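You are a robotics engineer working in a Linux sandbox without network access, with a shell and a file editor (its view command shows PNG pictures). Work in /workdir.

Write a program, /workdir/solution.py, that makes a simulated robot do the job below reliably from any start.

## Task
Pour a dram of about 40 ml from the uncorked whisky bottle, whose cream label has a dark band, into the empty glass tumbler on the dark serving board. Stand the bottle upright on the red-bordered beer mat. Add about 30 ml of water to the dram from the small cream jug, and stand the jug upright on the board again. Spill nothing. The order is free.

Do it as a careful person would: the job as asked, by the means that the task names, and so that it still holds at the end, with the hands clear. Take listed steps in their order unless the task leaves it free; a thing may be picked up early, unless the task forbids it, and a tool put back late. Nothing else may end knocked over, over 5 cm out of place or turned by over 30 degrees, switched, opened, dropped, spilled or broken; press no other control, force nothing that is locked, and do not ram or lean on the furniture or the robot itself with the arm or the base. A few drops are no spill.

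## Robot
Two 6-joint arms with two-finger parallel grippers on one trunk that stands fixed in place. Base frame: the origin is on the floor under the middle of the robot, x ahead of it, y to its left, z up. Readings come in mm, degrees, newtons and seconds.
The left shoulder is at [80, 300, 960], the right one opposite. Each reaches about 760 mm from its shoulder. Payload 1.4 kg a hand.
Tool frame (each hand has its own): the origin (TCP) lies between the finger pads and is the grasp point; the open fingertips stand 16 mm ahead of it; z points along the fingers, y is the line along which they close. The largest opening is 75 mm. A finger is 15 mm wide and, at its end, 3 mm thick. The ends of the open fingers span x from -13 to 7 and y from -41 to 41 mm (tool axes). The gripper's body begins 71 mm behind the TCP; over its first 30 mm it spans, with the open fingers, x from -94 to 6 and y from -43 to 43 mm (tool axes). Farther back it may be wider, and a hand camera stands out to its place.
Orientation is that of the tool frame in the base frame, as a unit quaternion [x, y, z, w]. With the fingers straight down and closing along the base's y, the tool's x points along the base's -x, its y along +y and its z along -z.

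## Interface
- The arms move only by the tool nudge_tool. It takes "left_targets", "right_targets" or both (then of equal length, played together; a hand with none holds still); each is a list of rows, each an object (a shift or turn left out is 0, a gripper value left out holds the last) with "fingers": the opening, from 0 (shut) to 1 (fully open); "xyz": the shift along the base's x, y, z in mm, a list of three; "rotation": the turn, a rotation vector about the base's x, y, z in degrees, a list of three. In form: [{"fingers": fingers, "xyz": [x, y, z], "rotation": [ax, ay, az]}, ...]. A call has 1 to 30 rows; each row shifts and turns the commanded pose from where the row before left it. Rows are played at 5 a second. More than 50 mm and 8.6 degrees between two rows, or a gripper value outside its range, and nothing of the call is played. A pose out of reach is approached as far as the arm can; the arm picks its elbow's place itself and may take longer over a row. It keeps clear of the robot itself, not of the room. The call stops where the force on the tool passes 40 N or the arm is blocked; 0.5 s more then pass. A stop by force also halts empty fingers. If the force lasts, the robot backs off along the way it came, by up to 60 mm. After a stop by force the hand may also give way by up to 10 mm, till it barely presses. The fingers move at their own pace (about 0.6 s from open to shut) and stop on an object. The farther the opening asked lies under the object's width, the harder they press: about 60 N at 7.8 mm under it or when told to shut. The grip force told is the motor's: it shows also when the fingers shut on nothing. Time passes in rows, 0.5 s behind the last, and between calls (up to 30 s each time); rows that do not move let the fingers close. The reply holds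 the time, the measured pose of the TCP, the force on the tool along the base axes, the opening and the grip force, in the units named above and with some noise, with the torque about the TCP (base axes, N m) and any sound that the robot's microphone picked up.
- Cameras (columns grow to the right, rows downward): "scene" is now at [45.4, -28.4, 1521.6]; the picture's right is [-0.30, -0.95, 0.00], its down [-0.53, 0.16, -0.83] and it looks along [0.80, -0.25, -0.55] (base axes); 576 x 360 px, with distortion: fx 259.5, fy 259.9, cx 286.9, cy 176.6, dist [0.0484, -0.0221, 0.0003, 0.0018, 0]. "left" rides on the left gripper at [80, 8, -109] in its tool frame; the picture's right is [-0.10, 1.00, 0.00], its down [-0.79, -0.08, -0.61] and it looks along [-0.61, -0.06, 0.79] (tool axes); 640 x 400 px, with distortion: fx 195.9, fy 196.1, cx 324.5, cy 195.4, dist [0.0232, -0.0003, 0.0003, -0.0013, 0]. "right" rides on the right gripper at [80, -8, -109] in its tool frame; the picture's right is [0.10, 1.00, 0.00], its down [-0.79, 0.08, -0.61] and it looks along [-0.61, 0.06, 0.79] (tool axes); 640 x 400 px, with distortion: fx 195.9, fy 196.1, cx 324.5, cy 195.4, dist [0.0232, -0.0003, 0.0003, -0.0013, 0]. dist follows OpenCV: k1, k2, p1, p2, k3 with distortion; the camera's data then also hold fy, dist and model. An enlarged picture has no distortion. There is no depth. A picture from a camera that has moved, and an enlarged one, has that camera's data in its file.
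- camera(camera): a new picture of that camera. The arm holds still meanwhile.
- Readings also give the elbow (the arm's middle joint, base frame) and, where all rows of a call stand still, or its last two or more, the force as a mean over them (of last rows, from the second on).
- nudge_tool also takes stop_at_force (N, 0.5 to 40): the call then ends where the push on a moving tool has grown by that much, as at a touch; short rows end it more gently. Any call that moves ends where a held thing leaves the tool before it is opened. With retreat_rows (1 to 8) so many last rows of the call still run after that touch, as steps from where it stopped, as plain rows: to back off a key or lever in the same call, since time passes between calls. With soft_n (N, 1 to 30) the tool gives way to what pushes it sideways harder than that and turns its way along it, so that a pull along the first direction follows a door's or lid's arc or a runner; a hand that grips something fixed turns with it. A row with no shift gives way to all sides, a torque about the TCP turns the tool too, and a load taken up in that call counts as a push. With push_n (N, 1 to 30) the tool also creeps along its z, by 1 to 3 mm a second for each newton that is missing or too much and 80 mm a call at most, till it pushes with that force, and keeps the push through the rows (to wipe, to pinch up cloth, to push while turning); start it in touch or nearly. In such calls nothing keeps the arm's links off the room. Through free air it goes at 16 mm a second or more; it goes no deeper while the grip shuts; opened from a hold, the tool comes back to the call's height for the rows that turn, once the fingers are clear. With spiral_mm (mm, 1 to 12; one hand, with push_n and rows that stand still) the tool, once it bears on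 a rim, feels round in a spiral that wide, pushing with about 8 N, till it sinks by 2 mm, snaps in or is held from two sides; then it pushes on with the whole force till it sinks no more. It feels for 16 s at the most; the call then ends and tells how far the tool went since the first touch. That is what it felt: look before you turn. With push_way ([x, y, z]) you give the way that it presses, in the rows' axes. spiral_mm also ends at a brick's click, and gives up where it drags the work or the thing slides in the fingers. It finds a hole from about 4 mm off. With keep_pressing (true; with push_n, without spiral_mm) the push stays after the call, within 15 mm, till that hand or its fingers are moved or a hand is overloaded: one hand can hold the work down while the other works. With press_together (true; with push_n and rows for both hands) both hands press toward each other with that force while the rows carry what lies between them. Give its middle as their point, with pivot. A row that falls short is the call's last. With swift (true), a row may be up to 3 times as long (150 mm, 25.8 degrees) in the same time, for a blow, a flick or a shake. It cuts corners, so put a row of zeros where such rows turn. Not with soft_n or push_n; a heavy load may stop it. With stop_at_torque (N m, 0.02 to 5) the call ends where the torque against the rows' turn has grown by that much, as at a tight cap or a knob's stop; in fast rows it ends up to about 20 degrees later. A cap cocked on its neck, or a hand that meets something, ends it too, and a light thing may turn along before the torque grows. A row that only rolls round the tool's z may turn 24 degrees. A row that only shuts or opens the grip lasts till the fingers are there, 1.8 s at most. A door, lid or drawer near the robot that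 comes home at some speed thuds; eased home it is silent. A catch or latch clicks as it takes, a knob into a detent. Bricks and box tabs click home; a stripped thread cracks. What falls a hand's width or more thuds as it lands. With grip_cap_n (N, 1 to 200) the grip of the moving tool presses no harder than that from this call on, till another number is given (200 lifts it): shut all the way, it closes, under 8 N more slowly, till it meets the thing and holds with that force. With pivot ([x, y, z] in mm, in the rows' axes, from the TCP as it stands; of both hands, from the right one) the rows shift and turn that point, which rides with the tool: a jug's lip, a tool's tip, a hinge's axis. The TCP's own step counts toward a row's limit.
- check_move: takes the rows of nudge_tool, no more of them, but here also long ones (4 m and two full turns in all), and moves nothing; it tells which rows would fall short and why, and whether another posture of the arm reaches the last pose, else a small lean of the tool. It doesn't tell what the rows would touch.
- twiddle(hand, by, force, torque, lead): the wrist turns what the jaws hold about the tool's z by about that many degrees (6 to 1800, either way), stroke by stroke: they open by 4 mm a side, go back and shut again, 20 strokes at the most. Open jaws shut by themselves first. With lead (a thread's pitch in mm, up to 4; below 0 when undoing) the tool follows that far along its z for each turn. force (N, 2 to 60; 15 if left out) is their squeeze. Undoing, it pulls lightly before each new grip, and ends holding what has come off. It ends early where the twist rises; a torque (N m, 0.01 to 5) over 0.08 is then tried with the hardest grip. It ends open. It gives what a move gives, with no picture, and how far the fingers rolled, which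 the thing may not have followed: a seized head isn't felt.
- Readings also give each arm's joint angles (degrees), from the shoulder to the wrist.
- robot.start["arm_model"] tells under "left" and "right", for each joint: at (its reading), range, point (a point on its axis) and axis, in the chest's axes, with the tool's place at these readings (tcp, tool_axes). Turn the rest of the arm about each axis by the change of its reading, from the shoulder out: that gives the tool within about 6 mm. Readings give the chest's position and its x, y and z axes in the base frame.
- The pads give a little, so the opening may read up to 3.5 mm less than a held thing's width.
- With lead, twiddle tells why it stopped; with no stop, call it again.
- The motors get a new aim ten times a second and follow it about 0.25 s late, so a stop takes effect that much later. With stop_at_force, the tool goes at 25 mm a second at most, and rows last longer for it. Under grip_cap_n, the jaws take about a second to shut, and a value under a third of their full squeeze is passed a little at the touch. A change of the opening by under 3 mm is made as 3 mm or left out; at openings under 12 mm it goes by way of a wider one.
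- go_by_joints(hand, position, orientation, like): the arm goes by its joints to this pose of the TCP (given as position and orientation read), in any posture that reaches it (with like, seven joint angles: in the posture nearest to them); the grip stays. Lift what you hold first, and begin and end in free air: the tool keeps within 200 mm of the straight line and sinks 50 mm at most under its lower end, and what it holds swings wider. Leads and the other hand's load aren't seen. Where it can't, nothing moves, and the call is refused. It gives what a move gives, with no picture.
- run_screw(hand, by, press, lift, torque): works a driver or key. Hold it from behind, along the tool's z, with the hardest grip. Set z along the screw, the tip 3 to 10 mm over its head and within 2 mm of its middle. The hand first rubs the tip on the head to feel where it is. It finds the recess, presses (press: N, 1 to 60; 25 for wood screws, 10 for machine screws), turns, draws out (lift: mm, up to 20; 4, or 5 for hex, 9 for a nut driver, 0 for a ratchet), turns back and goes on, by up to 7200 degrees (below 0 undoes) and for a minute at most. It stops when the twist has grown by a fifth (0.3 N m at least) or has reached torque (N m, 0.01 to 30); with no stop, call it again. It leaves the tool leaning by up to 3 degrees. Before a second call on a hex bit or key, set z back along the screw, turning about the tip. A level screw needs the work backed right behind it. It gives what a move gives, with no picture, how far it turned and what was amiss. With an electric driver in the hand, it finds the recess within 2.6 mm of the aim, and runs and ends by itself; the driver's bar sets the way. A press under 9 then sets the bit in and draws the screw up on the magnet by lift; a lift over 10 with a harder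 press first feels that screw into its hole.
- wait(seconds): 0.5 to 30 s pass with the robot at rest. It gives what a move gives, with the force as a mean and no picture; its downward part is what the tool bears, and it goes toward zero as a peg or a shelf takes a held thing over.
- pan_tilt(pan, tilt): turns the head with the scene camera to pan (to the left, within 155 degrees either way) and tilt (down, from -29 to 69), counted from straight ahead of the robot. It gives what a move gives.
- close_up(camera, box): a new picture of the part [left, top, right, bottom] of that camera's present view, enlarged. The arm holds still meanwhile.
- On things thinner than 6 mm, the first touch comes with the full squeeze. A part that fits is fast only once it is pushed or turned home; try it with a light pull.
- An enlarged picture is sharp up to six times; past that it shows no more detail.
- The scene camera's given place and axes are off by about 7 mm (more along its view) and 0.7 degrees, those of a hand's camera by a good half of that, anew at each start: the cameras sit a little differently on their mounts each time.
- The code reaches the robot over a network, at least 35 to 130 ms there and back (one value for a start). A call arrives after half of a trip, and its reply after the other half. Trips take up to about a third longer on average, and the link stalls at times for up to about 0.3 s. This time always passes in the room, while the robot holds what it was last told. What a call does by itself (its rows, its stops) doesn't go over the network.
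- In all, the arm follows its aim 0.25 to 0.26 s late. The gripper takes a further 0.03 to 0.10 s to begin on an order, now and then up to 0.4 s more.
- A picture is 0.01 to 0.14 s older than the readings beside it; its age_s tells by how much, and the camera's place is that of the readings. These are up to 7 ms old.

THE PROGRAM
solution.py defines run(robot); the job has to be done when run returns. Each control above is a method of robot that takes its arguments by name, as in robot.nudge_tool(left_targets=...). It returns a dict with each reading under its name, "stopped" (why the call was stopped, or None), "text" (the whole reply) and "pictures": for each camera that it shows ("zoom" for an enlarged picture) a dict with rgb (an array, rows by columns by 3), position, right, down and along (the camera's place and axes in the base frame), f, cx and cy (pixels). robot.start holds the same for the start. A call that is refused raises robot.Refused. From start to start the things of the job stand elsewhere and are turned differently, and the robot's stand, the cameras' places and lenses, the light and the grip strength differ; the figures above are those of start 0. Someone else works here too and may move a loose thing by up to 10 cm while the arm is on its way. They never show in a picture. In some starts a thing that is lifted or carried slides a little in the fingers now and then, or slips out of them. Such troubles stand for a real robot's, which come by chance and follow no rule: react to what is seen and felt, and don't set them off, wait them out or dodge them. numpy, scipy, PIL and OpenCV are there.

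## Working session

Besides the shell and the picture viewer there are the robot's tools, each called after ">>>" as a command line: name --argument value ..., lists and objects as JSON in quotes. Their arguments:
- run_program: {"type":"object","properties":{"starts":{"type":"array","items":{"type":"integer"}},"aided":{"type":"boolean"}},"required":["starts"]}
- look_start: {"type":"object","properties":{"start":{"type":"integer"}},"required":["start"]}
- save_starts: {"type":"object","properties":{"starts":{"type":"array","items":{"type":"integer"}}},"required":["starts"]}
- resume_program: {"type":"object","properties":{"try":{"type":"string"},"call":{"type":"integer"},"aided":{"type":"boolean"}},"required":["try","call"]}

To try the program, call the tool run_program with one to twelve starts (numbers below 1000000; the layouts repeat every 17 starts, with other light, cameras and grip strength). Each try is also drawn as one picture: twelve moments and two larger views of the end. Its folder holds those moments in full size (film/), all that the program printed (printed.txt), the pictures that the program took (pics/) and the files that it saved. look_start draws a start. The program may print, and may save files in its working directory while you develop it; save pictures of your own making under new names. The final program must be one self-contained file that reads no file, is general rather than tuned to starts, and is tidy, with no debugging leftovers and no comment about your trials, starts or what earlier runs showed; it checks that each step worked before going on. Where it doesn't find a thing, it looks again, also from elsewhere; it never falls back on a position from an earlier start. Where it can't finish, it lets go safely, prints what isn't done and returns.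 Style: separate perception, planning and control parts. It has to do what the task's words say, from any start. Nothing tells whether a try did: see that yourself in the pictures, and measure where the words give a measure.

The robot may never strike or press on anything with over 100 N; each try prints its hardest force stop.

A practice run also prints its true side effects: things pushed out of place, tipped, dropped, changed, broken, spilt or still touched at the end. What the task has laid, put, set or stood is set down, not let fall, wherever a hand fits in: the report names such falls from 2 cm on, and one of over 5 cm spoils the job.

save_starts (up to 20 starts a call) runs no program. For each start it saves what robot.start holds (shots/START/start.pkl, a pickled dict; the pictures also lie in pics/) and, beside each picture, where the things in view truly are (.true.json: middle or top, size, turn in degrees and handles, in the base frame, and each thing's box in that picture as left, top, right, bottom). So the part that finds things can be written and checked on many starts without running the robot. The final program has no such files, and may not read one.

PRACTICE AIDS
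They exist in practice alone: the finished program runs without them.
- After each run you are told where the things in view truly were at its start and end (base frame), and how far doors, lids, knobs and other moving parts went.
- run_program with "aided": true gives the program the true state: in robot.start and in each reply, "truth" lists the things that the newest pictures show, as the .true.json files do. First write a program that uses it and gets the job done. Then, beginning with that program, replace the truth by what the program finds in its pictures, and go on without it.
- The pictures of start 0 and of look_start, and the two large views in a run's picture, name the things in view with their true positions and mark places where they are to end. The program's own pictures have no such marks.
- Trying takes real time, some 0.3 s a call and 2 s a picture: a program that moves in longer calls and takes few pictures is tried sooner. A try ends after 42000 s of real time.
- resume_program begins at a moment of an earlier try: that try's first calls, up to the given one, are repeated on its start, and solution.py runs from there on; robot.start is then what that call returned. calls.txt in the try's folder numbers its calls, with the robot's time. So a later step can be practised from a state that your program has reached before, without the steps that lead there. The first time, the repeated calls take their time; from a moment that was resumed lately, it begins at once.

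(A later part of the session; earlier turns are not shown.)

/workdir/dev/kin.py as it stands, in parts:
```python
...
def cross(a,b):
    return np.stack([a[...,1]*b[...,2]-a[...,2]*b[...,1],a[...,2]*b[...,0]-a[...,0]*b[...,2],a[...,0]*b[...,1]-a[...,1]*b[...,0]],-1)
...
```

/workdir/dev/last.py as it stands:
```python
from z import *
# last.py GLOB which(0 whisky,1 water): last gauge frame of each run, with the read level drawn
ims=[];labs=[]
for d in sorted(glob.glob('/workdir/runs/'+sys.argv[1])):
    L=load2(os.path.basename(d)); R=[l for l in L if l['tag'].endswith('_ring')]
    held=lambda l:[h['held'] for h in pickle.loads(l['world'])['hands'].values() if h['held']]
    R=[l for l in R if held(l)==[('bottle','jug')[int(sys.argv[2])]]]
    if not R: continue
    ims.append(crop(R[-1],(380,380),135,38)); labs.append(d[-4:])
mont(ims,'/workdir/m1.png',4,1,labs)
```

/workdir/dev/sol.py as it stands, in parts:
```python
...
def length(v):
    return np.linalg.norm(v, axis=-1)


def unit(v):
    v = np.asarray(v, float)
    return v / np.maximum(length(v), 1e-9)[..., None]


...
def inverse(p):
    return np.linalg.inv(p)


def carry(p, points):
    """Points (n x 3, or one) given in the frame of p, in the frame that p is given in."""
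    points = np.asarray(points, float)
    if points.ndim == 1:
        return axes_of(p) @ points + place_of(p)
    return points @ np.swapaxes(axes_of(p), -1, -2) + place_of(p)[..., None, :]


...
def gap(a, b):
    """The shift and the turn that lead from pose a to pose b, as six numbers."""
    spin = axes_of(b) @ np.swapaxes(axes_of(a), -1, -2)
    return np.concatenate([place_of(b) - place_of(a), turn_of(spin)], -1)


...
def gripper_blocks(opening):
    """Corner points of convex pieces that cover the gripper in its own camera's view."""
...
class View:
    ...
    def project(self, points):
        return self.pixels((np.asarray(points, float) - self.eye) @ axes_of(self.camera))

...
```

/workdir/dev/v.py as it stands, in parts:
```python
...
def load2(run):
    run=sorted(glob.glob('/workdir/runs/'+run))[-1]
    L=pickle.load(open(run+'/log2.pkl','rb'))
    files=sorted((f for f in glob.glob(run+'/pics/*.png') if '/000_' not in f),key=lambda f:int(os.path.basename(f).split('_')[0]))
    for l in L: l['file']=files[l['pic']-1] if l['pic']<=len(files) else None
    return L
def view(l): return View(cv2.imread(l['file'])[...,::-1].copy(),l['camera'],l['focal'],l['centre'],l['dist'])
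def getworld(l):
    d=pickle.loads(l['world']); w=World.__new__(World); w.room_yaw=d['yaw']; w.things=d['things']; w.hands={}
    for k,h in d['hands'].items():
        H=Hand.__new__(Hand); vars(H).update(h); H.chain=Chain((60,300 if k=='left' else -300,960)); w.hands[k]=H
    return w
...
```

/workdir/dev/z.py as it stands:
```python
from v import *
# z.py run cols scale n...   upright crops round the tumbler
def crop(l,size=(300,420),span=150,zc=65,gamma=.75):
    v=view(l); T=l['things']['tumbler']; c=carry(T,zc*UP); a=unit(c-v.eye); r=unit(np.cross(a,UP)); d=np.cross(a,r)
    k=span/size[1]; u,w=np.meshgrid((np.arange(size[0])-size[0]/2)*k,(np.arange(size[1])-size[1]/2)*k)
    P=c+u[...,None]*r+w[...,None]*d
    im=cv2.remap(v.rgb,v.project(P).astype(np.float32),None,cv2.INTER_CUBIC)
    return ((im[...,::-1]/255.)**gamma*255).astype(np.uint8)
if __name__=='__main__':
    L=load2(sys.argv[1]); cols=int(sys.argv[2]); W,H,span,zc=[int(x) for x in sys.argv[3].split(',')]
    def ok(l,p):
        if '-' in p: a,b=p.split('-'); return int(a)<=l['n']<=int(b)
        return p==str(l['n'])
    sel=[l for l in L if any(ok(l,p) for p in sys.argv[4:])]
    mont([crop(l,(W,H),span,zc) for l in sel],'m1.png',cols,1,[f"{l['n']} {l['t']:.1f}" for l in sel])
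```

```bash
cd /workdir; cat > dev/tp.sh <<'E'
for d in /workdir/runs/$1; do echo -n "${d: -4} "; grep -E " (tilt|calm) " $d/trace.txt | awk '{ if ($3=="tilt") {if ($4>t) {t=$4; a=$6}} else { if ($4>0 && (t>45||t==0)) printf "%.1f/%.1f[%.1f] ", t,a,$4; t=0;a=0 } } END {print ""}' | sed 's#0.0/0.0##g'; done
E
bash dev/tp.sh '025_*'; for n in 320 312 318; do echo == $n; grep -E " (take|TROUBLE) " runs/025_start$n/trace.txt | cut -c1-140 | head -16; done
```

```text
t306 95.3/95.4[7.9] 97.8/98.0[28.9] 98.8/98.8[39.5] 68.0/68.0[40.2] [40.2] 49.4/49.1[40.2] 57.8/57.6[43.8] 65.1/64.9[71.7] 
t307 95.3/95.2[14.2] 96.9/97.3[34.6] 97.1/97.4[42.4] 68.0/68.0[43.8] [43.8] 49.4/49.1[43.8] 57.8/57.7[45.2] 65.8/65.8[74.6] 
t309 95.3/95.9[26.8] 95.9/96.4[37.2] 68.0/68.1[37.4] [37.4] 49.4/49.6[37.4] 57.8/57.8[45.9] 63.5/63.3[68.3] 
t312 95.3/95.9[11.9] 97.2/97.6[28.7] 98.3/98.2[39.5] 68.0/68.0[38.8] [38.8] 49.4/49.4[40.9] 57.1/57.0[63.8] 57.6/57.3[64.5] 58.8/58.5[65.2] 59.7/59.7[68.1] 
t313 95.3/95.6[20.0] 96.5/96.6[36.5] 96.5/96.4[42.8] 68.0/68.2[43.1] [43.1] 49.4/49.7[43.1] 57.8/58.1[52.3] 63.2/63.3[73.9] 
t315 95.3/95.5[10.7] 97.4/98.0[33.6] 97.8/98.3[43.1] 68.0/68.2[41.6] [41.6] 49.9/49.9[40.7] 58.5/58.5[41.9] 66.8/66.8[89.1] 
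t316 95.3/95.1[10.5] 97.4/97.8[30.3] 98.3/98.5[40.2] 68.0/67.9[37.4] [37.4] 49.4/49.4[37.9] 57.7/57.5[54.0] 60.7/60.4[68.6] 
t317 95.3/95.5[10.0] 97.5/97.6[31.3] 98.2/98.6[42.6] 68.0/68.1[43.1] [43.1] 49.4/49.2[43.1] 57.8/57.7[43.1] 66.2/65.8[61.6] 68.7/68.5[73.2] 
t318 99.0/99.5[30.3] 99.7/100.4[38.8] 68.0/67.9[40.9] [40.9] 49.2/49.2[41.6] 57.4/57.3[48.8] 63.3/63.1[72.2] 
t320 95.3/95.5[14.9] 96.9/97.0[33.6] 97.2/97.2[42.4] 
t321 99.0/99.2[35.5] 98.9/99.1[40.9] 68.0/68.0[42.4] [42.4] 49.4/49.4[42.4] 57.8/57.7[56.6] 61.6/61.4[72.4] 
t322 99.0/99.1[34.8] 99.0/99.1[41.6] 68.0/68.2[41.6] [41.6] 49.4/49.3[41.6] 57.8/57.8[41.6] 66.2/66.5[67.4] 66.3/66.6[73.2] 
== 320
 10   10.4 take bottle left [ 658.5  142.  1040.7] h-14 p4 d -90  dt 0.82
199  206.1 TROUBLE plan_serving there is no free way to bring the jug to the tumbler
205  206.1 TROUBLE plan_serving there is no free way to bring the jug to the tumbler
211  206.1 TROUBLE plan_serving there is no free way to bring the jug to the tumbler
217  206.1 TROUBLE plan_serving there is no free way to bring the jug to the tumbler
223  206.1 take jug right [ 624.3 -159.9  998.4] h-29 p20 d 122 MOVE [ 632.4 -168.9  931. ] y79 l0.0 dt 16.86
268  302.2 TROUBLE plan_serving there is no free way to bring the jug to the tumbler
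274  302.2 TROUBLE plan_serving there is no free way to bring the jug to the tumbler
280  302.2 TROUBLE plan_serving there is no free way to bring the jug to the tumbler
286  302.2 TROUBLE plan_serving there is no free way to bring the jug to the tumbler
292  302.2 TROUBLE plan_serving there is no free way to bring the jug to the tumbler
298  302.2 TROUBLE plan_serving there is no free way to bring the jug to the tumbler
304  302.2 TROUBLE plan_serving there is no free way to bring the jug to the tumbler
310  302.2 TROUBLE plan_serving there is no free way to bring the jug to the tumbler
== 312
 10   10.5 take bottle left [ 536.5  196.  1040.7] h-14 p4 d -90  dt 1.04
186  196.5 take jug right [ 574.  -152.3  998.4] h14 p20 d -151 MOVE [585.  -95.9 931. ] y-166 l0.0 dt 22.17
230  273.5 take jug right [ 581.4 -100.6 1001.6] h45 p40 d 151 MOVE [ 586.1 -127.8  931. ] y130 l0.0 dt 21.20
249  323.9 TROUBLE pick_up/grip/follow the jug slipped out of the fingers
259  333.9 take jug right [ 579.1 -101.7 1001.6] h47 p40 d 151 MOVE [ 586.4 -127.9  931. ] y130 l0.0 dt 23.56
310  423.0 take jug left [ 584.7 -126.7  998.4] h-17 p20 d 151 MOVE [584.8 -95.9 931. ] y79 l0.0 dt 18.50
327  469.1 TROUBLE pick_up/grip/follow the jug slipped out of the fingers
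337  480.5 take jug left [ 581.6 -123.6  998.4] h-15 p20 d 151 MOVE [584.5 -95.9 931. ] y79 l0.0 dt 19.67
377  555.0 take jug right [ 574.5  -95.7 1001.6] h55 p40 d 36 MOVE [ 586.9 -127.9  931. ] y43 l0.0 dt 16.17
397  598.5 TROUBLE stand/travel/follow the jug slipped out of the fingers
407  608.6 take tumbler left [ 697.8   22.  1000.3] h-32 p20 d -0 MOVE [568.7  10.8 931. ] y-32 l0.0 dt 15.57
449  677.3 take jug right [ 582.7 -111.2  998.4] h49 p20 d 29  dt 14.95
483  729.4 TROUBLE pour/travel/follow the jug slipped out of the fingers
494  743.3 take jug right [584.1 -96.8 998.4] h49 p20 d 29  dt 2.60
== 318
 52   68.6 take bottle left [ 547.3  113.4 1040.7] h-22 p4 d -90  dt 1.03
234  258.6 take jug left [ 566.4 -175.9  998.4] h-43 p20 d 137 MOVE [ 560.4 -144.4  931. ] y65 l0.0 dt 23.18
264  322.3 TROUBLE stand/set_down/settle the left hand does not get to its aim
294  367.6 take jug right [ 569.1  -42.3 1001.6] h52 p40 d 36 MOVE [ 562.9 -176.4  931. ] y43 l0.0 dt 21.98
343  453.3 take tumbler right [ 693.9  -23.8 1000.3] h4 p20 d -0 MOVE [545.3 -72.9 931. ] y4 l0.0 dt 15.20
392  532.5 take jug right [ 557.8 -180.7  998.4] h22 p20 d 22  dt 2.57
407  558.9 TROUBLE pick_up/grip/follow the jug slipped out of the fingers
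417  568.0 take jug right [ 562.6 -179.6  998.4] h18 p20 d 22  dt 2.77
434  597.0 TROUBLE pick_up/grip/follow the jug slipped out of the fingers
444  606.2 take jug right [ 564.4 -178.4  998.4] h9 p20 d 22  dt 2.77
455  623.8 TROUBLE pick_up/confirm the jug is not seen where it stood
462  628.4 take jug right [ 564.9 -178.7  998.4] h9 p20 d 22  dt 2.82
```

```bash
cd /workdir && grep -E " (ring|calm|tilt) " runs/025_start315/trace.txt | tail -24 | tr '\n' ';'; echo; cd dev && python3 last.py '025_*' 1
```

```text
335  414.3 ring 40.23 1.40;337  415.5 ring 40.23 1.40;339  416.8 ring 40.23 1.38;339  416.8 calm 40.23 1.38;340  419.8 tilt 49.86 is 49.88;341  421.0 tilt 43.86 is 44.00;343  422.2 ring 40.94 1.39;345  423.4 ring 40.94 1.38;347  424.7 ring 40.23 1.35;347  424.7 calm 40.70 1.35;353  431.0 tilt 58.52 is 58.49;354  432.1 tilt 52.52 is 52.61;356  433.3 ring 42.36 1.39;358  434.6 ring 41.65 1.38;360  435.8 ring 41.65 1.39;360  435.8 calm 41.88 1.39;366  442.7 tilt 66.81 is 66.85;367  443.9 tilt 60.81 is 61.01;369  445.0 ring 91.31 1.27;371  446.3 ring 89.12 1.40;373  447.6 ring 89.12 1.38;375  448.8 ring 89.12 1.38;375  448.8 calm 89.12 1.38;376  451.9 tilt 30 is 30.20;
```

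View /workdir/m1.png

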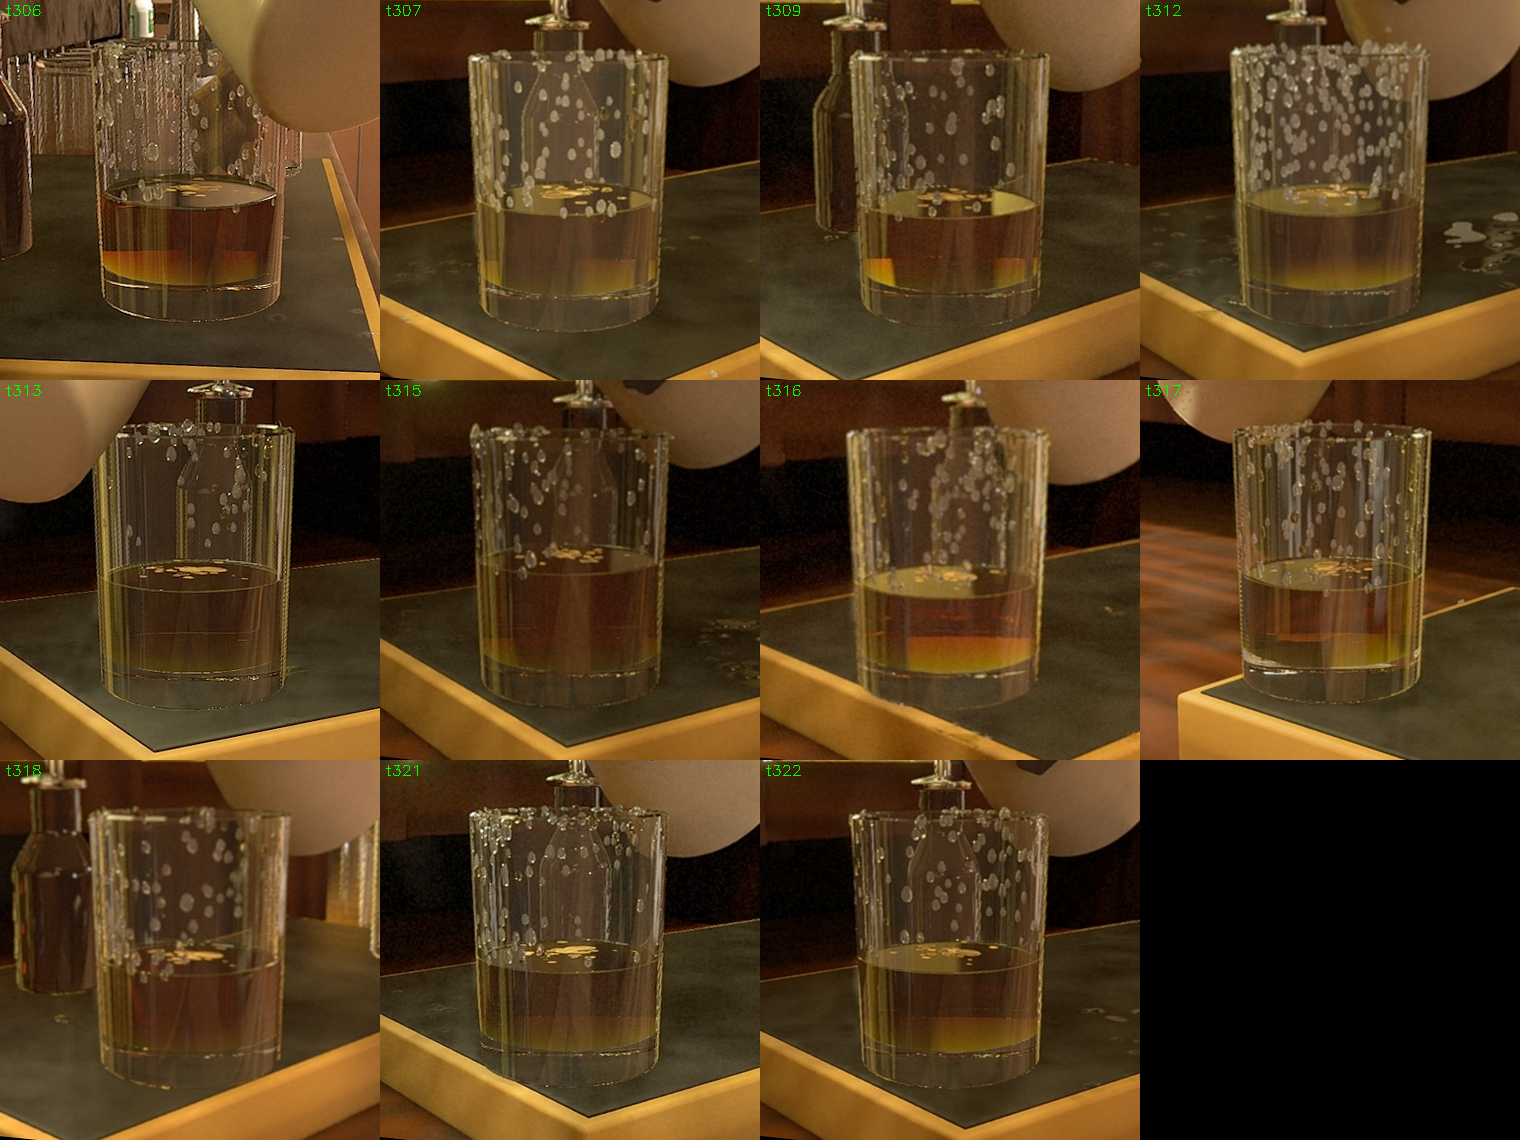

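```bash
cd /workdir && awk '$1>=290 && $1<=392' runs/025_start315/trace.txt | grep -E "fit jug|locate right|follow right| pour |take" | cut -c1-175 | awk '!($3=="fit" && $1==p && c++>=1) {print} {if ($1!=p) c=0; p=$1}'; echo; awk '$1>=530 && $1<=615' runs/025_start312/trace.txt | grep -E "follow right| pour |tilt|calm" | cut -c1-150
```

```text
290  375.1   follow right 8 [ 540.4 -148.   998.4] miss [ 0.1 -0.1 -0.5 -0.   0.  -0.3] bias [-0.1 -0.  -0.1  0.5 -0.  -0. ] w 0.00 o 74.70
292  378.3   follow right 6 [ 540.6 -148.4 1002.9] miss [ 0.8  0.2 -1.7  0.1  0.2 -0. ] bias [-0.1 -0.  -0.1  0.5 -0.  -0. ] w 3.00 o 61.80
293  380.2   follow right 5 [ 540.6 -148.4 1022.9] miss [ 1.5  1.  -1.5 -0.1  0.1 -0.2] bias [ 0.1  0.4 -0.4  0.4 -0.3 -0.1] w 3.00 o 61.80
294  380.2 locate right [ 0.3  3.5  1.1  0.2 -0.1  0.4] err [ -0.3   0.2   0.   -1.4   0.1   1.7 -16.4  -8.4   0.8   0.1] w/ jug dt 0.25
297  380.2 fit jug [-1.6  1.2  0.4  4.8  3.3 -3.2] score 0.33 [('s', 0.21, 0.21), ('l', 0.49, 0.57), ('r', 0.24, 0.74)] dt 0.29
297  380.2 fit jug [-1.8 -1.  -1.2 -1.4  1.   0.4] score 0.31 [('s', 0.35, 0.26), ('l', 0.24, 0.6), ('r', 0.35, 0.74)] dt 0.18
297  380.2 pour (np.float64(108.0), -18, array([62.2, 51. , 40. , 31.3, 24.6, 19.3, 15. ])) [ 372.8   79.  1066. ] h-30 p22 dt 0.19
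306  390.8   follow right 6 [ 542.3 -120.4 1038.8] miss [ 0.1 -1.2  2.4  0.3 -0.2 -0.1] bias [-0.1  0.2 -0.3  0.3 -0.1  0. ] w 2.98 o 61.80
310  395.6   follow right 15 [ 542.1  -50.2 1087.9] miss [-0.3  1.   2.9  0.3 -0.   0.4] bias [-0.1  0.3 -1.   0.8  0.3 -0. ] w 2.98 o 61.80
327  404.2 locate right [-0.5 -1.6  3.2 -0.5 -0.3 -0.5] err [ -0.1  -0.   -0.1  -1.1  -0.8   1.7 -16.1  -8.5   1.9   0.1] w/ jug dt 0.20
330  404.2 fit jug [ 1.6 -3.2 -1.  -4.9 -3.8  5.5] score 0.33 [('s', 0.43, 0.23), ('l', 0.35, 0.58), ('r', 0.29, 0.76)] dt 0.33
330  404.2 fit jug [ 1.1 -3.5 -1.8 -5.1 -1.9  2.9] score 0.32 [('s', 0.48, 0.23), ('l', 0.36, 0.59), ('r', 0.23, 0.76)] dt 0.18
331  408.9   follow right 14 [ 547.2  -51.7 1084.5] miss [-0.5 -1.  -2.8 -0.5  0.1 -0. ] bias [-0.1  0.3 -1.   0.8  0.3 -0.1] w 2.98 o 61.80
332  411.9   follow right 8 [ 546.8  -50.7 1077.5] miss [ 0.  -0.4  1.2 -0.1 -0.1  0. ] bias [-0.1  0.3 -1.   0.8  0.3 -0.1] w 2.98 o 61.80
333  413.1   follow right 3 [ 547.1  -51.5 1083.8] miss [ 1.  -0.3 -7.3 -0.4  0.4 -0.3] bias [-0.1  0.3 -0.9  0.7  0.2 -0.1] w 2.98 o 61.80
340  419.8   follow right 8 [ 546.1  -48.4 1071. ] miss [ 0.3 -0.3  3.2  0.2 -0.5  0.1] bias [-0.1  0.3 -0.8  0.6  0.2 -0.1] w 2.98 o 61.80
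341  421.0   follow right 3 [ 546.6  -49.9 1076.6] miss [ 0.7  0.8 -4.8 -0.2  0.3 -0. ] bias [-0.1  0.3 -0.8  0.6  0.2 -0.1] w 2.98 o 61.80
348  424.7 locate right [-1.1  2.4 -0.2  0.1  0.1  0.3] err [  0.    0.   -0.1  -1.1  -0.6   1.6 -16.6  -7.7   1.9   0.1] w/ jug dt 0.20
351  424.7 fit jug [ 1.3 -0.7 -1.6 -3.4  1.3  0.9] score 0.35 [('s', 0.81, 0.15), ('l', 0.32, 0.54), ('r', 0.28, 0.79)] dt 0.31
351  424.7 fit jug [ 1.2 -0.6 -1.5 -3.   1.1  0.7] score 0.34 [('s', 0.8, 0.15), ('l', 0.31, 0.54), ('r', 0.28, 0.79)] dt 0.18
352  428.0   follow right 7 [ 544.6  -52.2 1078.3] miss [ 1.   0.8 -5.  -0.3  0.2 -0.2] bias [-0.1  0.4 -0.7  0.5  0.2 -0.1] w 2.98 o 61.80
353  431.0   follow right 8 [ 542.9  -47.1 1072.1] miss [-1.  -0.2  2.4  0.1 -0.3 -0.2] bias [-0.1  0.3 -0.7  0.5  0.2 -0.1] w 2.98 o 61.80
354  432.1   follow right 3 [ 543.7  -49.5 1075.8] miss [ 0.7  0.4 -3.6 -0.1  0.  -0.2] bias [-0.1  0.3 -0.6  0.4  0.1 -0.1] w 2.98 o 61.80
361  435.8 locate right [ 0.  -0.3 -0.4  0.1 -0.   0.2] err [  0.   -0.   -0.1  -1.1  -0.3   1.5 -16.4  -8.7   1.3   0.1] w/ jug dt 0.19
364  435.8 fit jug [-2.7  4.2 -1.4  5.1  1.   2.3] score 0.31 [('s', 0.52, 0.07), ('l', 0.4, 0.5), ('r', 0.25, 0.79)] dt 0.29
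364  435.8 fit jug [-0.1  1.5 -0.9  2.4 -0.6 -0.4] score 0.29 [('s', 0.88, 0.07), ('l', 0.34, 0.51), ('r', 0.26, 0.79)] dt 0.18
365  439.7   follow right 10 [ 547.4  -48.7 1070.8] miss [-0.9 -0.1  1.8  0.  -0.2 -0.2] bias [-0.1  0.3 -0.6  0.4  0.1 -0. ] w 2.98 o 61.80
366  442.7   follow right 8 [ 545.6  -43.1 1067.9] miss [ 0.9 -0.   1.7  0.1 -0.3 -0. ] bias [-0.1  0.3 -0.6  0.4  0.1 -0.1] w 2.98 o 61.80
367  443.9   follow right 3 [ 546.5  -45.7 1070.7] miss [ 2.1  0.1 -2.  -0.1 -0.2  0.1] bias [-0.1  0.3 -0.6  0.3  0.1 -0.1] w 2.98 o 61.80
376  451.9   follow right 12 [ 548.8  -53.  1092.8] miss [ 1.6  0.5 -0.8 -0.1 -0.2 -0. ] bias [-0.1  0.3 -0.6  0.3  0.1 -0.1] w 2.98 o 61.80
379  462.1   follow right 22 [ 527.4 -121.7 1024.6] miss [ 0.4 -0.7  5.7  0.6 -1.1 -0.3] bias [-0.1 -0.1 -0.3 -0.5 -0.1  0. ] w 2.98 o 61.80
380  463.4   follow right 2 [ 527.4 -121.7 1024.6] miss [-0.5 -0.   1.1  0.2 -0.3  0.4] bias [-0.2 -0.3 -0.  -0.8  0.4 -0.1] w 2.98 o 61.80
381  463.4 locate right [ 0.5  4.  -1.1  0.2 -0.1  0.1] err [  0.1  -0.   -0.2  -1.2  -0.3   1.7 -15.8  -6.   -0.6   0.1] w/ jug dt 0.26
384  463.4 fit jug [-0.4 -7.3 -0.6  1.4  1.2  0.4] score 0.42 [('s', 0.85, 0.15), ('l', 0.59, 0.56), ('r', 0.21, 0.76)] dt 0.30
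384  463.4 fit jug [-0.2 -7.6 -0.5  1.1  1.1  0.4] score 0.43 [('s', 0.83, 0.15), ('l', 0.58, 0.57), ('r', 0.21, 0.76)] dt 0.19
385  466.8   follow right 5 [ 526.4 -112.7 1007.9] miss [0.6 0.1 1.5 0.  0.1 0.2] bias [-0.3 -0.3 -0.4 -0.4  0.6 -0.1] w 2.98 o 61.80
386  468.2   follow right 2 [ 526.4 -112.7 1007.9] miss [ 0.1 -0.4 -0.2 -0.3 -0.1 -0.4] bias [-0.1 -0.3 -0.4 -0.4  0.1 -0.1] w 2.98 o 61.80
387  470.0   follow right 6 [ 526.4 -112.7  999.9] miss [ 0.7 -0.6  1.3  0.2 -0.1 -0.4] bias [-0.1 -0.3 -0.4 -0.4  0.1 -0.1] w 2.98 o 61.80
388  472.6   follow right 8 [ 526.4 -112.7  998.4] miss [ 1.   0.8  2.5  0.3 -0.7  0.3] bias [-0.1 -0.2 -0.3  0.   0.1 -0.1] w 0.00 o 61.80
389  473.3   follow right 1 [ 527.3 -111.9 1000.9] miss [ 0.5 -0.7  0.4  0.1  0.   0.1] bias [-0.1 -0.  -0.1  0.5 -0.  -0. ] w 0.00 o 61.80
391  478.0   follow right 12 [ 450.6 -134.4 1029.2] miss [ 1.9  0.3  1.3  0.1 -0.5  0.3] bias [-0.2  0.2 -0.2 -0.   0.3 -0.3] w 0.00 o 74.90
392  481.9   follow right 14 [ 300. -360. 1080.] miss [-0.5 -0.3 -1.4  0.   0.3 -0.2] bias [-0.2  0.2 -0.  -0.   0.1 -0.1] w 0.00 o 74.90

537  789.1 calm 38.81 1.44
543  792.8 calm 38.81 1.44
548  796.1   follow right 7 [ 578.8  -38.5 1089.9] miss [ 1.2  0.9 -3.5 -0.3  0.5  0.4] bias [-0.1 -0.2  0.3 -0.8  0.3 -0.1] w 3.44 o 62.00
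549  799.0   follow right 8 [ 578.5  -37.9 1075.1] miss [-0.6 -0.4  3.8  0.3 -0.2 -0.1] bias [-0.1 -0.2  0.3 -0.8  0.3 -0.1] w 3.44 o 62.00
549  799.0 tilt 39.82 is 39.59
550  800.2   follow right 3 [ 578.7  -38.4 1081.3] miss [ 0.9  0.5 -1.9 -0.2  0.3 -0.4] bias [-0.1 -0.2  0.2 -0.8  0.3 -0.1] w 3.44 o 62.00
550  800.2 tilt 33.82 is 33.93
556  803.8 calm 38.81 1.43
557  806.9   follow right 8 [ 578.   -36.1 1069.3] miss [-1.5 -0.2  5.1  0.1 -0.4  0.2] bias [-0.1 -0.2  0.2 -0.7  0.3 -0.1] w 3.44 o 62.00
557  806.9 tilt 49.40 is 49.43
558  808.0   follow right 3 [ 578.4  -37.3 1074.7] miss [ 0.3  0.7 -3.8 -0.3  0.1 -0.2] bias [-0.1 -0.2  0.2 -0.8  0.2 -0.1] w 3.44 o 62.00
558  808.0 tilt 43.40 is 43.62
566  812.8 calm 40.94 1.45
567  815.9   follow right 8 [ 577.3  -33.9 1066.8] miss [-1.7 -0.5  1.6  0.1  0.  -0. ] bias [-0.1 -0.3  0.3 -0.8  0.2 -0.1] w 3.44 o 62.00
567  815.9 tilt 57.13 is 57.04
568  817.0   follow right 3 [ 577.8  -35.7 1070.6] miss [ 1.8 -0.3 -2.5 -0.4 -0.2 -0.2] bias [-0.1 -0.2  0.3 -0.8  0.2 -0.1] w 3.44 o 62.00
568  817.0 tilt 51.13 is 51.55
576  821.9 calm 63.79 1.40
577  824.9   follow right 8 [ 577.2  -33.8 1066.7] miss [-1.4  0.2  4.7  0.4 -0.1 -0.2] bias [-0.1 -0.2  0.2 -0.7  0.2 -0. ] w 3.44 o 62.00
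577  824.9 tilt 57.57 is 57.27
578  826.0   follow right 3 [ 577.8  -35.6 1070.4] miss [ 2.3  1.5 -1.2 -0.1 -0.1  0.1] bias [-0.1 -0.2  0.1 -0.7  0.2 -0.1] w 3.44 o 62.00
578  826.0 tilt 51.57 is 51.70
584  829.7 calm 64.51 1.45
585  832.7   follow right 8 [ 577.1  -33.4 1066.5] miss [-0.5  0.3  5.2  0.3 -0.2  0.1] bias [-0.1 -0.2 -0.  -0.7  0.2 -0.1] w 3.44 o 62.00
585  832.7 tilt 58.75 is 58.50
586  833.9   follow right 3 [ 577.7  -35.2 1070. ] miss [ 1.1  1.8 -4.7 -0.3  0.2 -0.1] bias [-0.  -0.1  0.  -0.7  0.1 -0. ] w 3.44 o 62.00
586  833.9 tilt 52.75 is 52.96
592  837.5 calm 65.23 1.44
593  840.5   follow right 8 [ 577.   -33.1 1066.3] miss [-1.7  0.1  5.2  0.1 -0.4 -0.2] bias [-0.  -0.1 -0.1 -0.6  0.1 -0. ] w 3.44 o 62.00
593  840.5 tilt 59.72 is 59.74
594  841.8   follow right 3 [ 577.6  -35.  1069.7] miss [ 1.5  1.  -1.3 -0.2 -0.   0.1] bias [-0.  -0.1 -0.1 -0.6  0.1 -0.1] w 3.44 o 62.00
594  841.8 tilt 53.72 is 53.95
600  845.4 calm 68.11 1.44
601  848.4   follow right 12 [ 578.8  -38.5 1097.9] miss [ 0.2  0.4 -5.  -0.1  0.2  0. ] bias [-0.  -0.1  0.  -0.7  0.1 -0.1] w 3.44 o 62.00
601  848.4 tilt 30 is 30.05
604  857.0   follow right 14 [ 581.1 -131.2 1022.1] miss [ 1.2 -0.2  0.7  0.1 -0.2 -0.4] bias [ 0.  -0.   0.  -1.  -0.3  0.1] w 3.44 o 62.00
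609  860.2   follow right 5 [ 580.6 -128.4 1004.3] miss [ 0.4  1.9  3.7  0.3 -0.7  0. ] bias [ 0.2 -0.2  0.  -1.5 -0.3  0.3] w 3.44 o 62.00
610  861.5   follow right 2 [ 580.6 -128.4 1004.3] miss [-1.9 -0.9 -2.4 -0.3  0.5  0.3] bias [ 0.1 -0.3  0.1 -1.  -0.   0. ] w 3.44 o 62.00
611  862.9   follow right 2 [ 580.6 -128.4 1004.3] miss [ 1.1  1.5  2.5  0.2 -0.4  0.1] bias [ 0.2 -0.2 -0.1 -1.2  0.   0.1] w 3.44 o 62.00
612  864.2   follow right 2 [ 580.6 -128.4 1004.3] miss [-0.5 -1.2 -2.2 -0.2  0.5 -0. ] bias [ 0.1 -0.2 -0.2 -0.8  0.1  0. ] w 3.44 o 62.00
613  865.6   follow right 2 [ 580.6 -128.4 1004.3] miss [ 0.3  1.2  1.1  0.1 -0.1  0. ] bias [ 0.2 -0.2 -0.3 -0.8 -0.   0.1] w 3.44 o 62.00
614  866.9   follow right 2 [ 580.6 -128.4 1004.3] miss [ 0.8 -1.1  0.7  0.2 -0.2 -0.1] bias [ 0.1 -0.2 -0.2 -1.1  0.   0.1] w 3.44 o 62.00
615  868.7   follow right 6 [ 580.6 -128.4  996.3] miss [-0.1  1.2  2.3  0.  -0.1  0.3] bias [ 0.1 -0.2 -0.2 -1.1  0.   0.1] w 3.44 o 62.00
```

```bash
cd /workdir/dev && python3 v.py '025_start315' 3 0.85 295-297 349-351 362-364
```

```text
(no output)
```

View /workdir/m1.png

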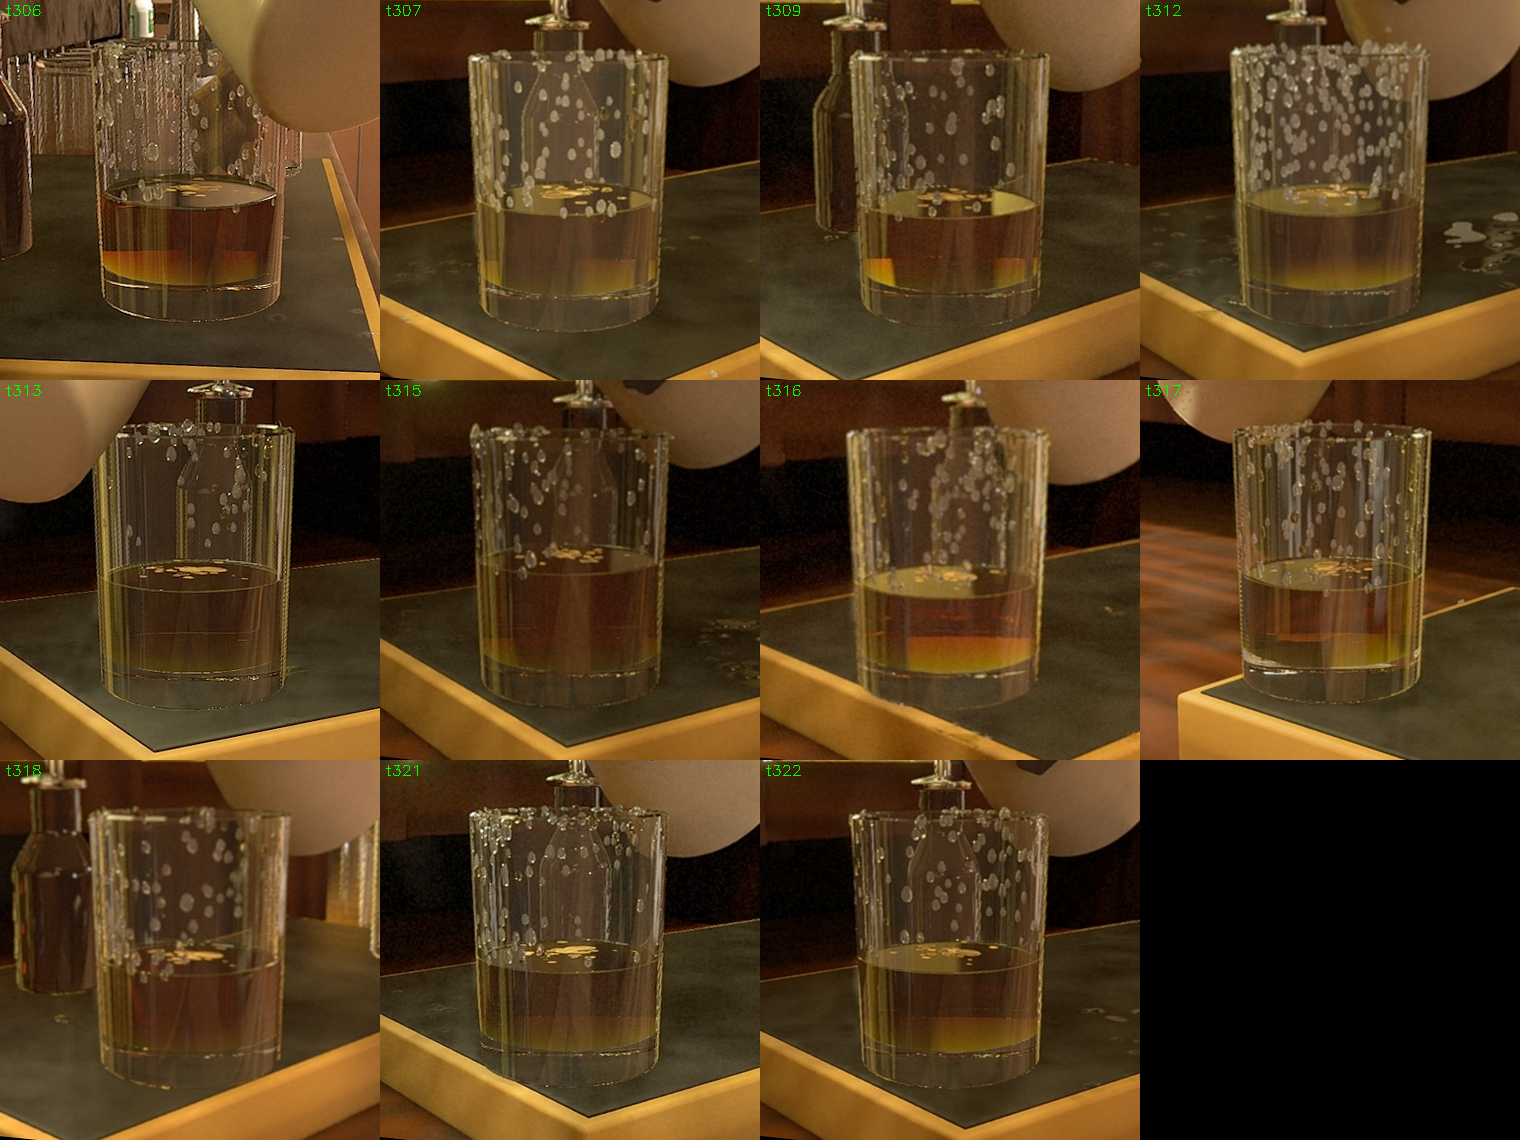

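View /workdir/dev/m1.png

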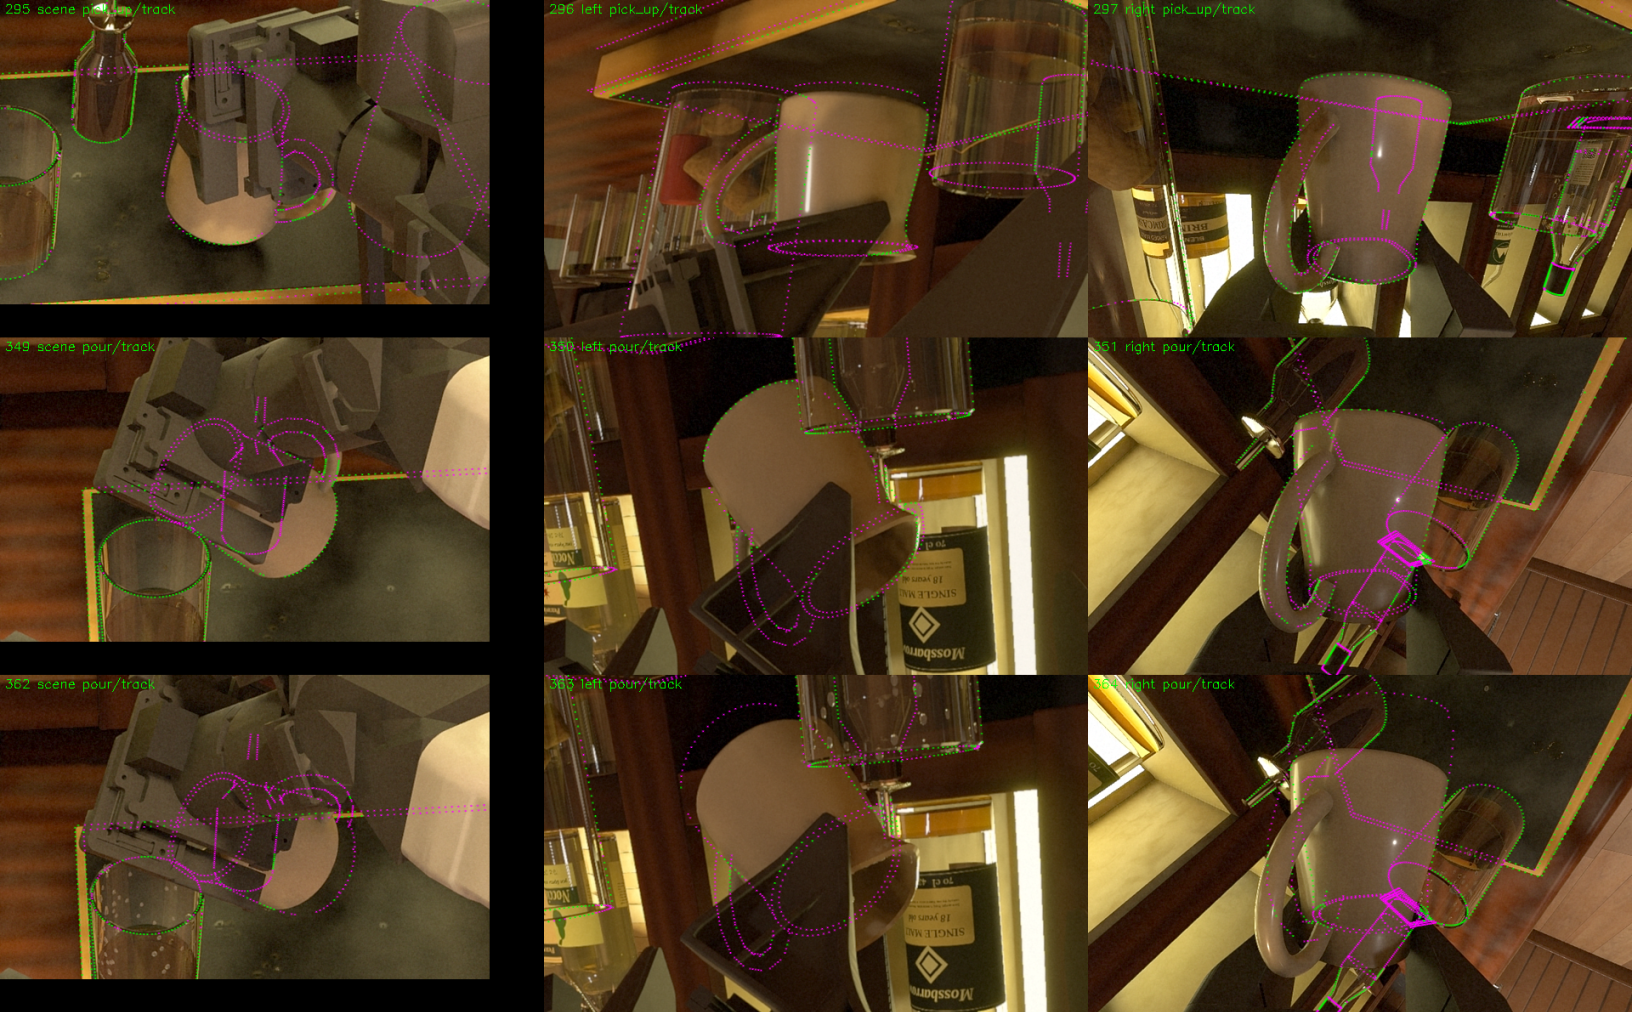

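```bash
cd /workdir/dev && sed -n '1,/^def climb/p' ../src/c_view.py | head -110; grep -n "least_score\|Kind(" ../src/b_shapes.py; cat tools.py | head -20
```

```text
# ======================================================================================
# Perception: pictures, and fitting outlines to them
# ======================================================================================

class View:
    """A picture with its camera; the camera's pose has x right, y down and z ahead."""

    def __init__(self, rgb, camera, focal, centre, dist=None):
        self.rgb, self.camera, self.dist = np.asarray(rgb), camera, dist
        self.focal, self.centre = np.asarray(focal, float), np.asarray(centre, float)
        self.size = np.array(self.rgb.shape[1::-1])
        self.free = np.ones(self.rgb.shape[:2], np.float32)
        self.screens = None     # gives, for a thing's name, the obstacles that may hide it
        self._edges = {}

    @classmethod
    def of(cls, picture):
        axes = np.stack([picture[k] for k in ("right", "down", "along")], 1)
        dist = np.array(picture["dist"], float) if "dist" in picture else None
        return cls(picture["rgb"], pose(picture["position"], turn(turn_of(axes))),
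                   (picture["f"], picture.get("fy", picture["f"])),
                   (picture["cx"], picture["cy"]), dist)

    @property
    def eye(self):
        return place_of(self.camera)

    def pixels(self, local):
        """Pixels of points in the camera's own frame."""
        depth = np.maximum(local[..., 2], 1.0)
        x, y = local[..., 0] / depth, local[..., 1] / depth
        if self.dist is not None:
            k1, k2, p1, p2 = self.dist[:4].tolist()
            x, y = np.clip(x, -3, 3), np.clip(y, -3, 3)
            r2 = np.minimum(x * x + y * y, 4.0)
            gain = 1 + k1 * r2 + k2 * r2 * r2
            x, y = (x * gain + 2 * p1 * x * y + p2 * (r2 + 2 * x * x),
                    y * gain + 2 * p2 * x * y + p1 * (r2 + 2 * y * y))
        (fx, fy), (cx, cy) = self.focal.tolist(), self.centre.tolist()
        return np.stack([fx * x + cx, fy * y + cy], -1)

    def project(self, points):
        return self.pixels((np.asarray(points, float) - self.eye) @ axes_of(self.camera))

    def rays(self, pixels):
        flat = (np.asarray(pixels, float) - self.centre) / self.focal
        if self.dist is not None:
            flat = cv2.undistortPoints(flat.reshape(-1, 1, 2), np.eye(3),
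                                       self.dist).reshape(flat.shape)
        ahead = np.concatenate([flat, np.ones_like(flat[..., :1])], -1)
        return unit(ahead) @ axes_of(self.camera).T

    def edges(self, blur):
        """Edge directions as doubled angles (two channels), evened out for contrast."""
        if not self._edges:
            shade = cv2.GaussianBlur(np.log(self.rgb.astype(np.float32) + 14), (0, 0), 0.8)
            gx = cv2.Scharr(shade, -1, 1, 0, scale=1 / 32)
            gy = cv2.Scharr(shade, -1, 0, 1, scale=1 / 32)
            xx, yy, xy = (gx * gx).sum(2), (gy * gy).sum(2), (gx * gy).sum(2)
            weight = self.free / (xx + yy + 0.06 ** 2)
            self._edges[0] = np.dstack([(xx - yy) * weight, 2 * xy * weight])
        blur = round(1.5 ** round(np.log(max(blur, 0.7)) / np.log(1.5)), 2)
        if blur not in self._edges:
            self._edges[blur] = cv2.GaussianBlur(self._edges[0], (0, 0), blur)
        return self._edges[blur]

    def match(self, outline, poses, blur_mm=0.0):
        """How well each point of an outline lies on an edge (-1 to 1), for each of the poses."""
        seen = (inverse(self.camera) @ poses.reshape(-1, 4, 4)).astype(np.float32)
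        points, ways = outline[:, :3].astype(np.float32), outline[:, 3:].astype(np.float32)
        edges = self.edges(blur_mm * self.focal[0] / np.median(length(carry(seen[0], points))))
        scores = []
        for part in np.array_split(seen, 1 + len(seen) // 500):
            spin = np.swapaxes(axes_of(part), 1, 2)
            local = points @ spin + place_of(part)[:, None]
            at = self.pixels(local)
            du, dv = np.moveaxis(self.pixels(local + ways @ spin) - at, -1, 0)
            found = sample(edges, at)
            scores.append((found[..., 0] * (dv * dv - du * du) - found[..., 1] * 2 * du * dv)
                          / (du * du + dv * dv + 1e-6))
        return np.vstack(scores)


def sample(image, pixels):
    return cv2.remap(image, np.clip(pixels, -9, 9000).astype(np.float32), None, cv2.INTER_LINEAR)


def outline_in(view, name, at):
    return KINDS[name].outline(carry(inverse(at), view.eye))


def shown_outline(view, name, at):
    """The part of a thing's outline that the view can show, and its share of the whole."""
    outline = outline_in(view, name, at)
    points = carry(at, outline[:, :3])
    shown = sample(view.free, view.project(points)[None])[0] > 0.99
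    if view.screens and shown.any():
        shown[shown] = ~view.screens(name).hide(view.eye, points[shown])
    return outline[shown], shown.mean()


def climb(score, spread, rounds=14, count=240):
105:    least_score: float      # of a fit that counts as found
110:    "board": Kind(board_outline, 213, BOARD_SIZE[2], 0.3, (-3.0, 0.0, 3.0)),
111:    "mat": Kind(mat_outline, 66, MAT_SIZE[2], 0.3, tuple(np.arange(-45, 45, 7.5))),
112:    "bottle": Kind(bottle_outline, 32.5, 274, 0.25),
113:    "tumbler": Kind(tumbler_outline, 34, 88, 0.25),
114:    "jug": Kind(jug_outline, 36.5, 86, 0.25, tuple(np.arange(0, 360, 10.0))),
115:    "jar": Kind(jar_outline, 39, 150, 0.25),
116:    "dasher": Kind(dasher_outline, 21, 124, 0.25),
import sys,glob,pickle,os,time,types
import numpy as np, cv2
np.set_printoptions(precision=2,suppress=True,linewidth=200)
src=''.join(open(f).read() for f in sorted(glob.glob('/workdir/src/*.py')))
if open('/workdir/dev/sol.py').read()!=src: open('/workdir/dev/sol.py','w').write(src)
import sol
from sol import *
from mont import mont
def load(run):
    run=glob.glob('/workdir/runs/'+run)[0]
    L=pickle.load(open(run+'/log.pkl','rb'))
    files=sorted((f for f in glob.glob(run+'/pics/*.png') if '/000_' not in f),key=lambda f:int(os.path.basename(f).split('_')[0])); k=0
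    for l in L:
        l['views']={}
        for c,p in l['pics'].items():
            if l['n']==0: f=f'{run}/pics/000_{c}.png'
            else:
                if k>=len(files): continue
                f=files[k]; k+=1
            l['file']=f
```

```bash
cd /workdir/dev && cat > trk.py <<'E'
from v import *
def events(run):
    L=load2(run); ev=[]; cur=[]
    for l in L:
        if l['tag'].endswith('track'): cur.append(l)
        elif cur: ev.append((cur,l)); cur=[]
    return ev
def views(ls,w):
    out={}
    for l in ls:
        v=view(l); c=l['cam']; v.screens=partial(w.obstacles,'furniture',c); h=w.hands.get(c)
        for block in gripper_blocks(h.opening) if h else ():
            cv2.fillConvexPoly(v.free,cv2.convexHull(v.project(carry(h.pose,block)).astype(np.int32)),0)
        out[c]=v
    return out
def rel(first,g):
    z=first[:3,2]; y=np.array([0,1.,0]); A=np.stack([unit(np.cross(y,z)),y,z])
    c=carry(inverse(first),np.zeros(3)); return np.r_[A@carry(g,c),A@gap(first,g)[3:]]
if __name__=='__main__':
  np.set_printoptions(precision=1,suppress=True,linewidth=200); R={}
  for d in sorted(sum([glob.glob('/workdir/runs/'+g) for g in sys.argv[1:]],[])):
    for ls,nx in events(os.path.basename(d)):
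        w=getworld(ls[0]); h=next(h for h in w.hands.values() if h.held); g=getworld(nx).hands[h.side].grip
        r=rel(h.first_grip,g); R.setdefault(h.held,[]).append(r)
        if length(r[:3])>11 or length(r[3:5])>5: print(d[-12:],ls[-1]['n'],h.held,ls[0]['tag'][-14:],r)
  for k,r in R.items(): print(k,len(r),np.mean(r,0),np.std(r,0))
E
python3 trk.py '020_*' '024_*' '025_*'
```

```text
/020_start54 449 jug ay/stand/track [-2.8  1.6 -0.1 -2.3 -6.7  7.9]
/020_start60 352 tumbler pick_up/track [  1.   -0.2 -21.4   0.1   1.5  -0.7]
/020_start60 361 tumbler stand/track [  0.1   2.1 -30.9  -0.8   1.9  -0.1]
/020_start62 461 jug stand/track [ 3.9  1.3 -1.8  0.5  6.5  2.4]
024_start206 172 bottle ay/stand/track [-10.2  -4.2  -5.7   0.3  -0.9   3.7]
024_start208 178 bottle ay/stand/track [ 8.5  9.   0.1 -0.1 -0.5  5.5]
024_start209 389 jug ay/stand/track [ -7.1   2.1  -1.9  -3.6  -5.2 -10.6]
024_start211 299 jug ay/stand/track [  4.9  -2.1  -0.9   1.6 -12.5  -2.7]
024_start212 172 bottle ay/stand/track [ 9.8  3.5 -5.6 -0.3  0.2 -2.5]
024_start215 248 jug stand/track [-0.3 -0.3 -3.1  0.9  5.8 -2.8]
024_start220 214 jug pick_up/track [-13.4   3.9   2.4  -3.3 -15.4  -5.3]
024_start220 219 jug stand/track [-12.7   2.7   2.   -4.2 -14.6   5.7]
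025_start309 362 tumbler ay/stand/track [10.8  0.9  3.1 -1.   4.2  0.8]
025_start315 297 jug pick_up/track [ 0.3 -4.7  0.2  5.6  1.4 -3.2]
025_start315 351 jug pour/track [ 3.7  2.8 -4.3 -3.   4.7  2.7]
025_start316 181 bottle ay/stand/track [  4.9  -4.  -10.6  -1.    1.3  -6.8]
025_start316 305 jug ay/stand/track [ 1.1  3.9  1.5 -3.1 -5.7  4.8]
025_start317 216 jug stand/track [ 8.1  1.8 -2.9 -1.8  5.  10. ]
025_start321 176 bottle ay/stand/track [ 8.4 -3.4 -8.2 -0.5  1.  -6.7]
025_start322 172 bottle ay/stand/track [  3.3  -3.2 -12.   -0.5   1.2 -12.9]
bottle 217 [ 2.9 -1.5 -1.2  0.2  0.4 -0.6] [2.7 2.4 2.8 0.6 0.6 4.6]
jug 270 [ 0.1  0.4 -0.6 -0.2  0.   0.9] [3.  1.8 1.8 1.4 2.6 3.2]
tumbler 39 [-0.3  0.6 -1.2 -0.2 -0.4 -0.2] [4.1 1.2 6.3 0.7 1.5 2.3]
```

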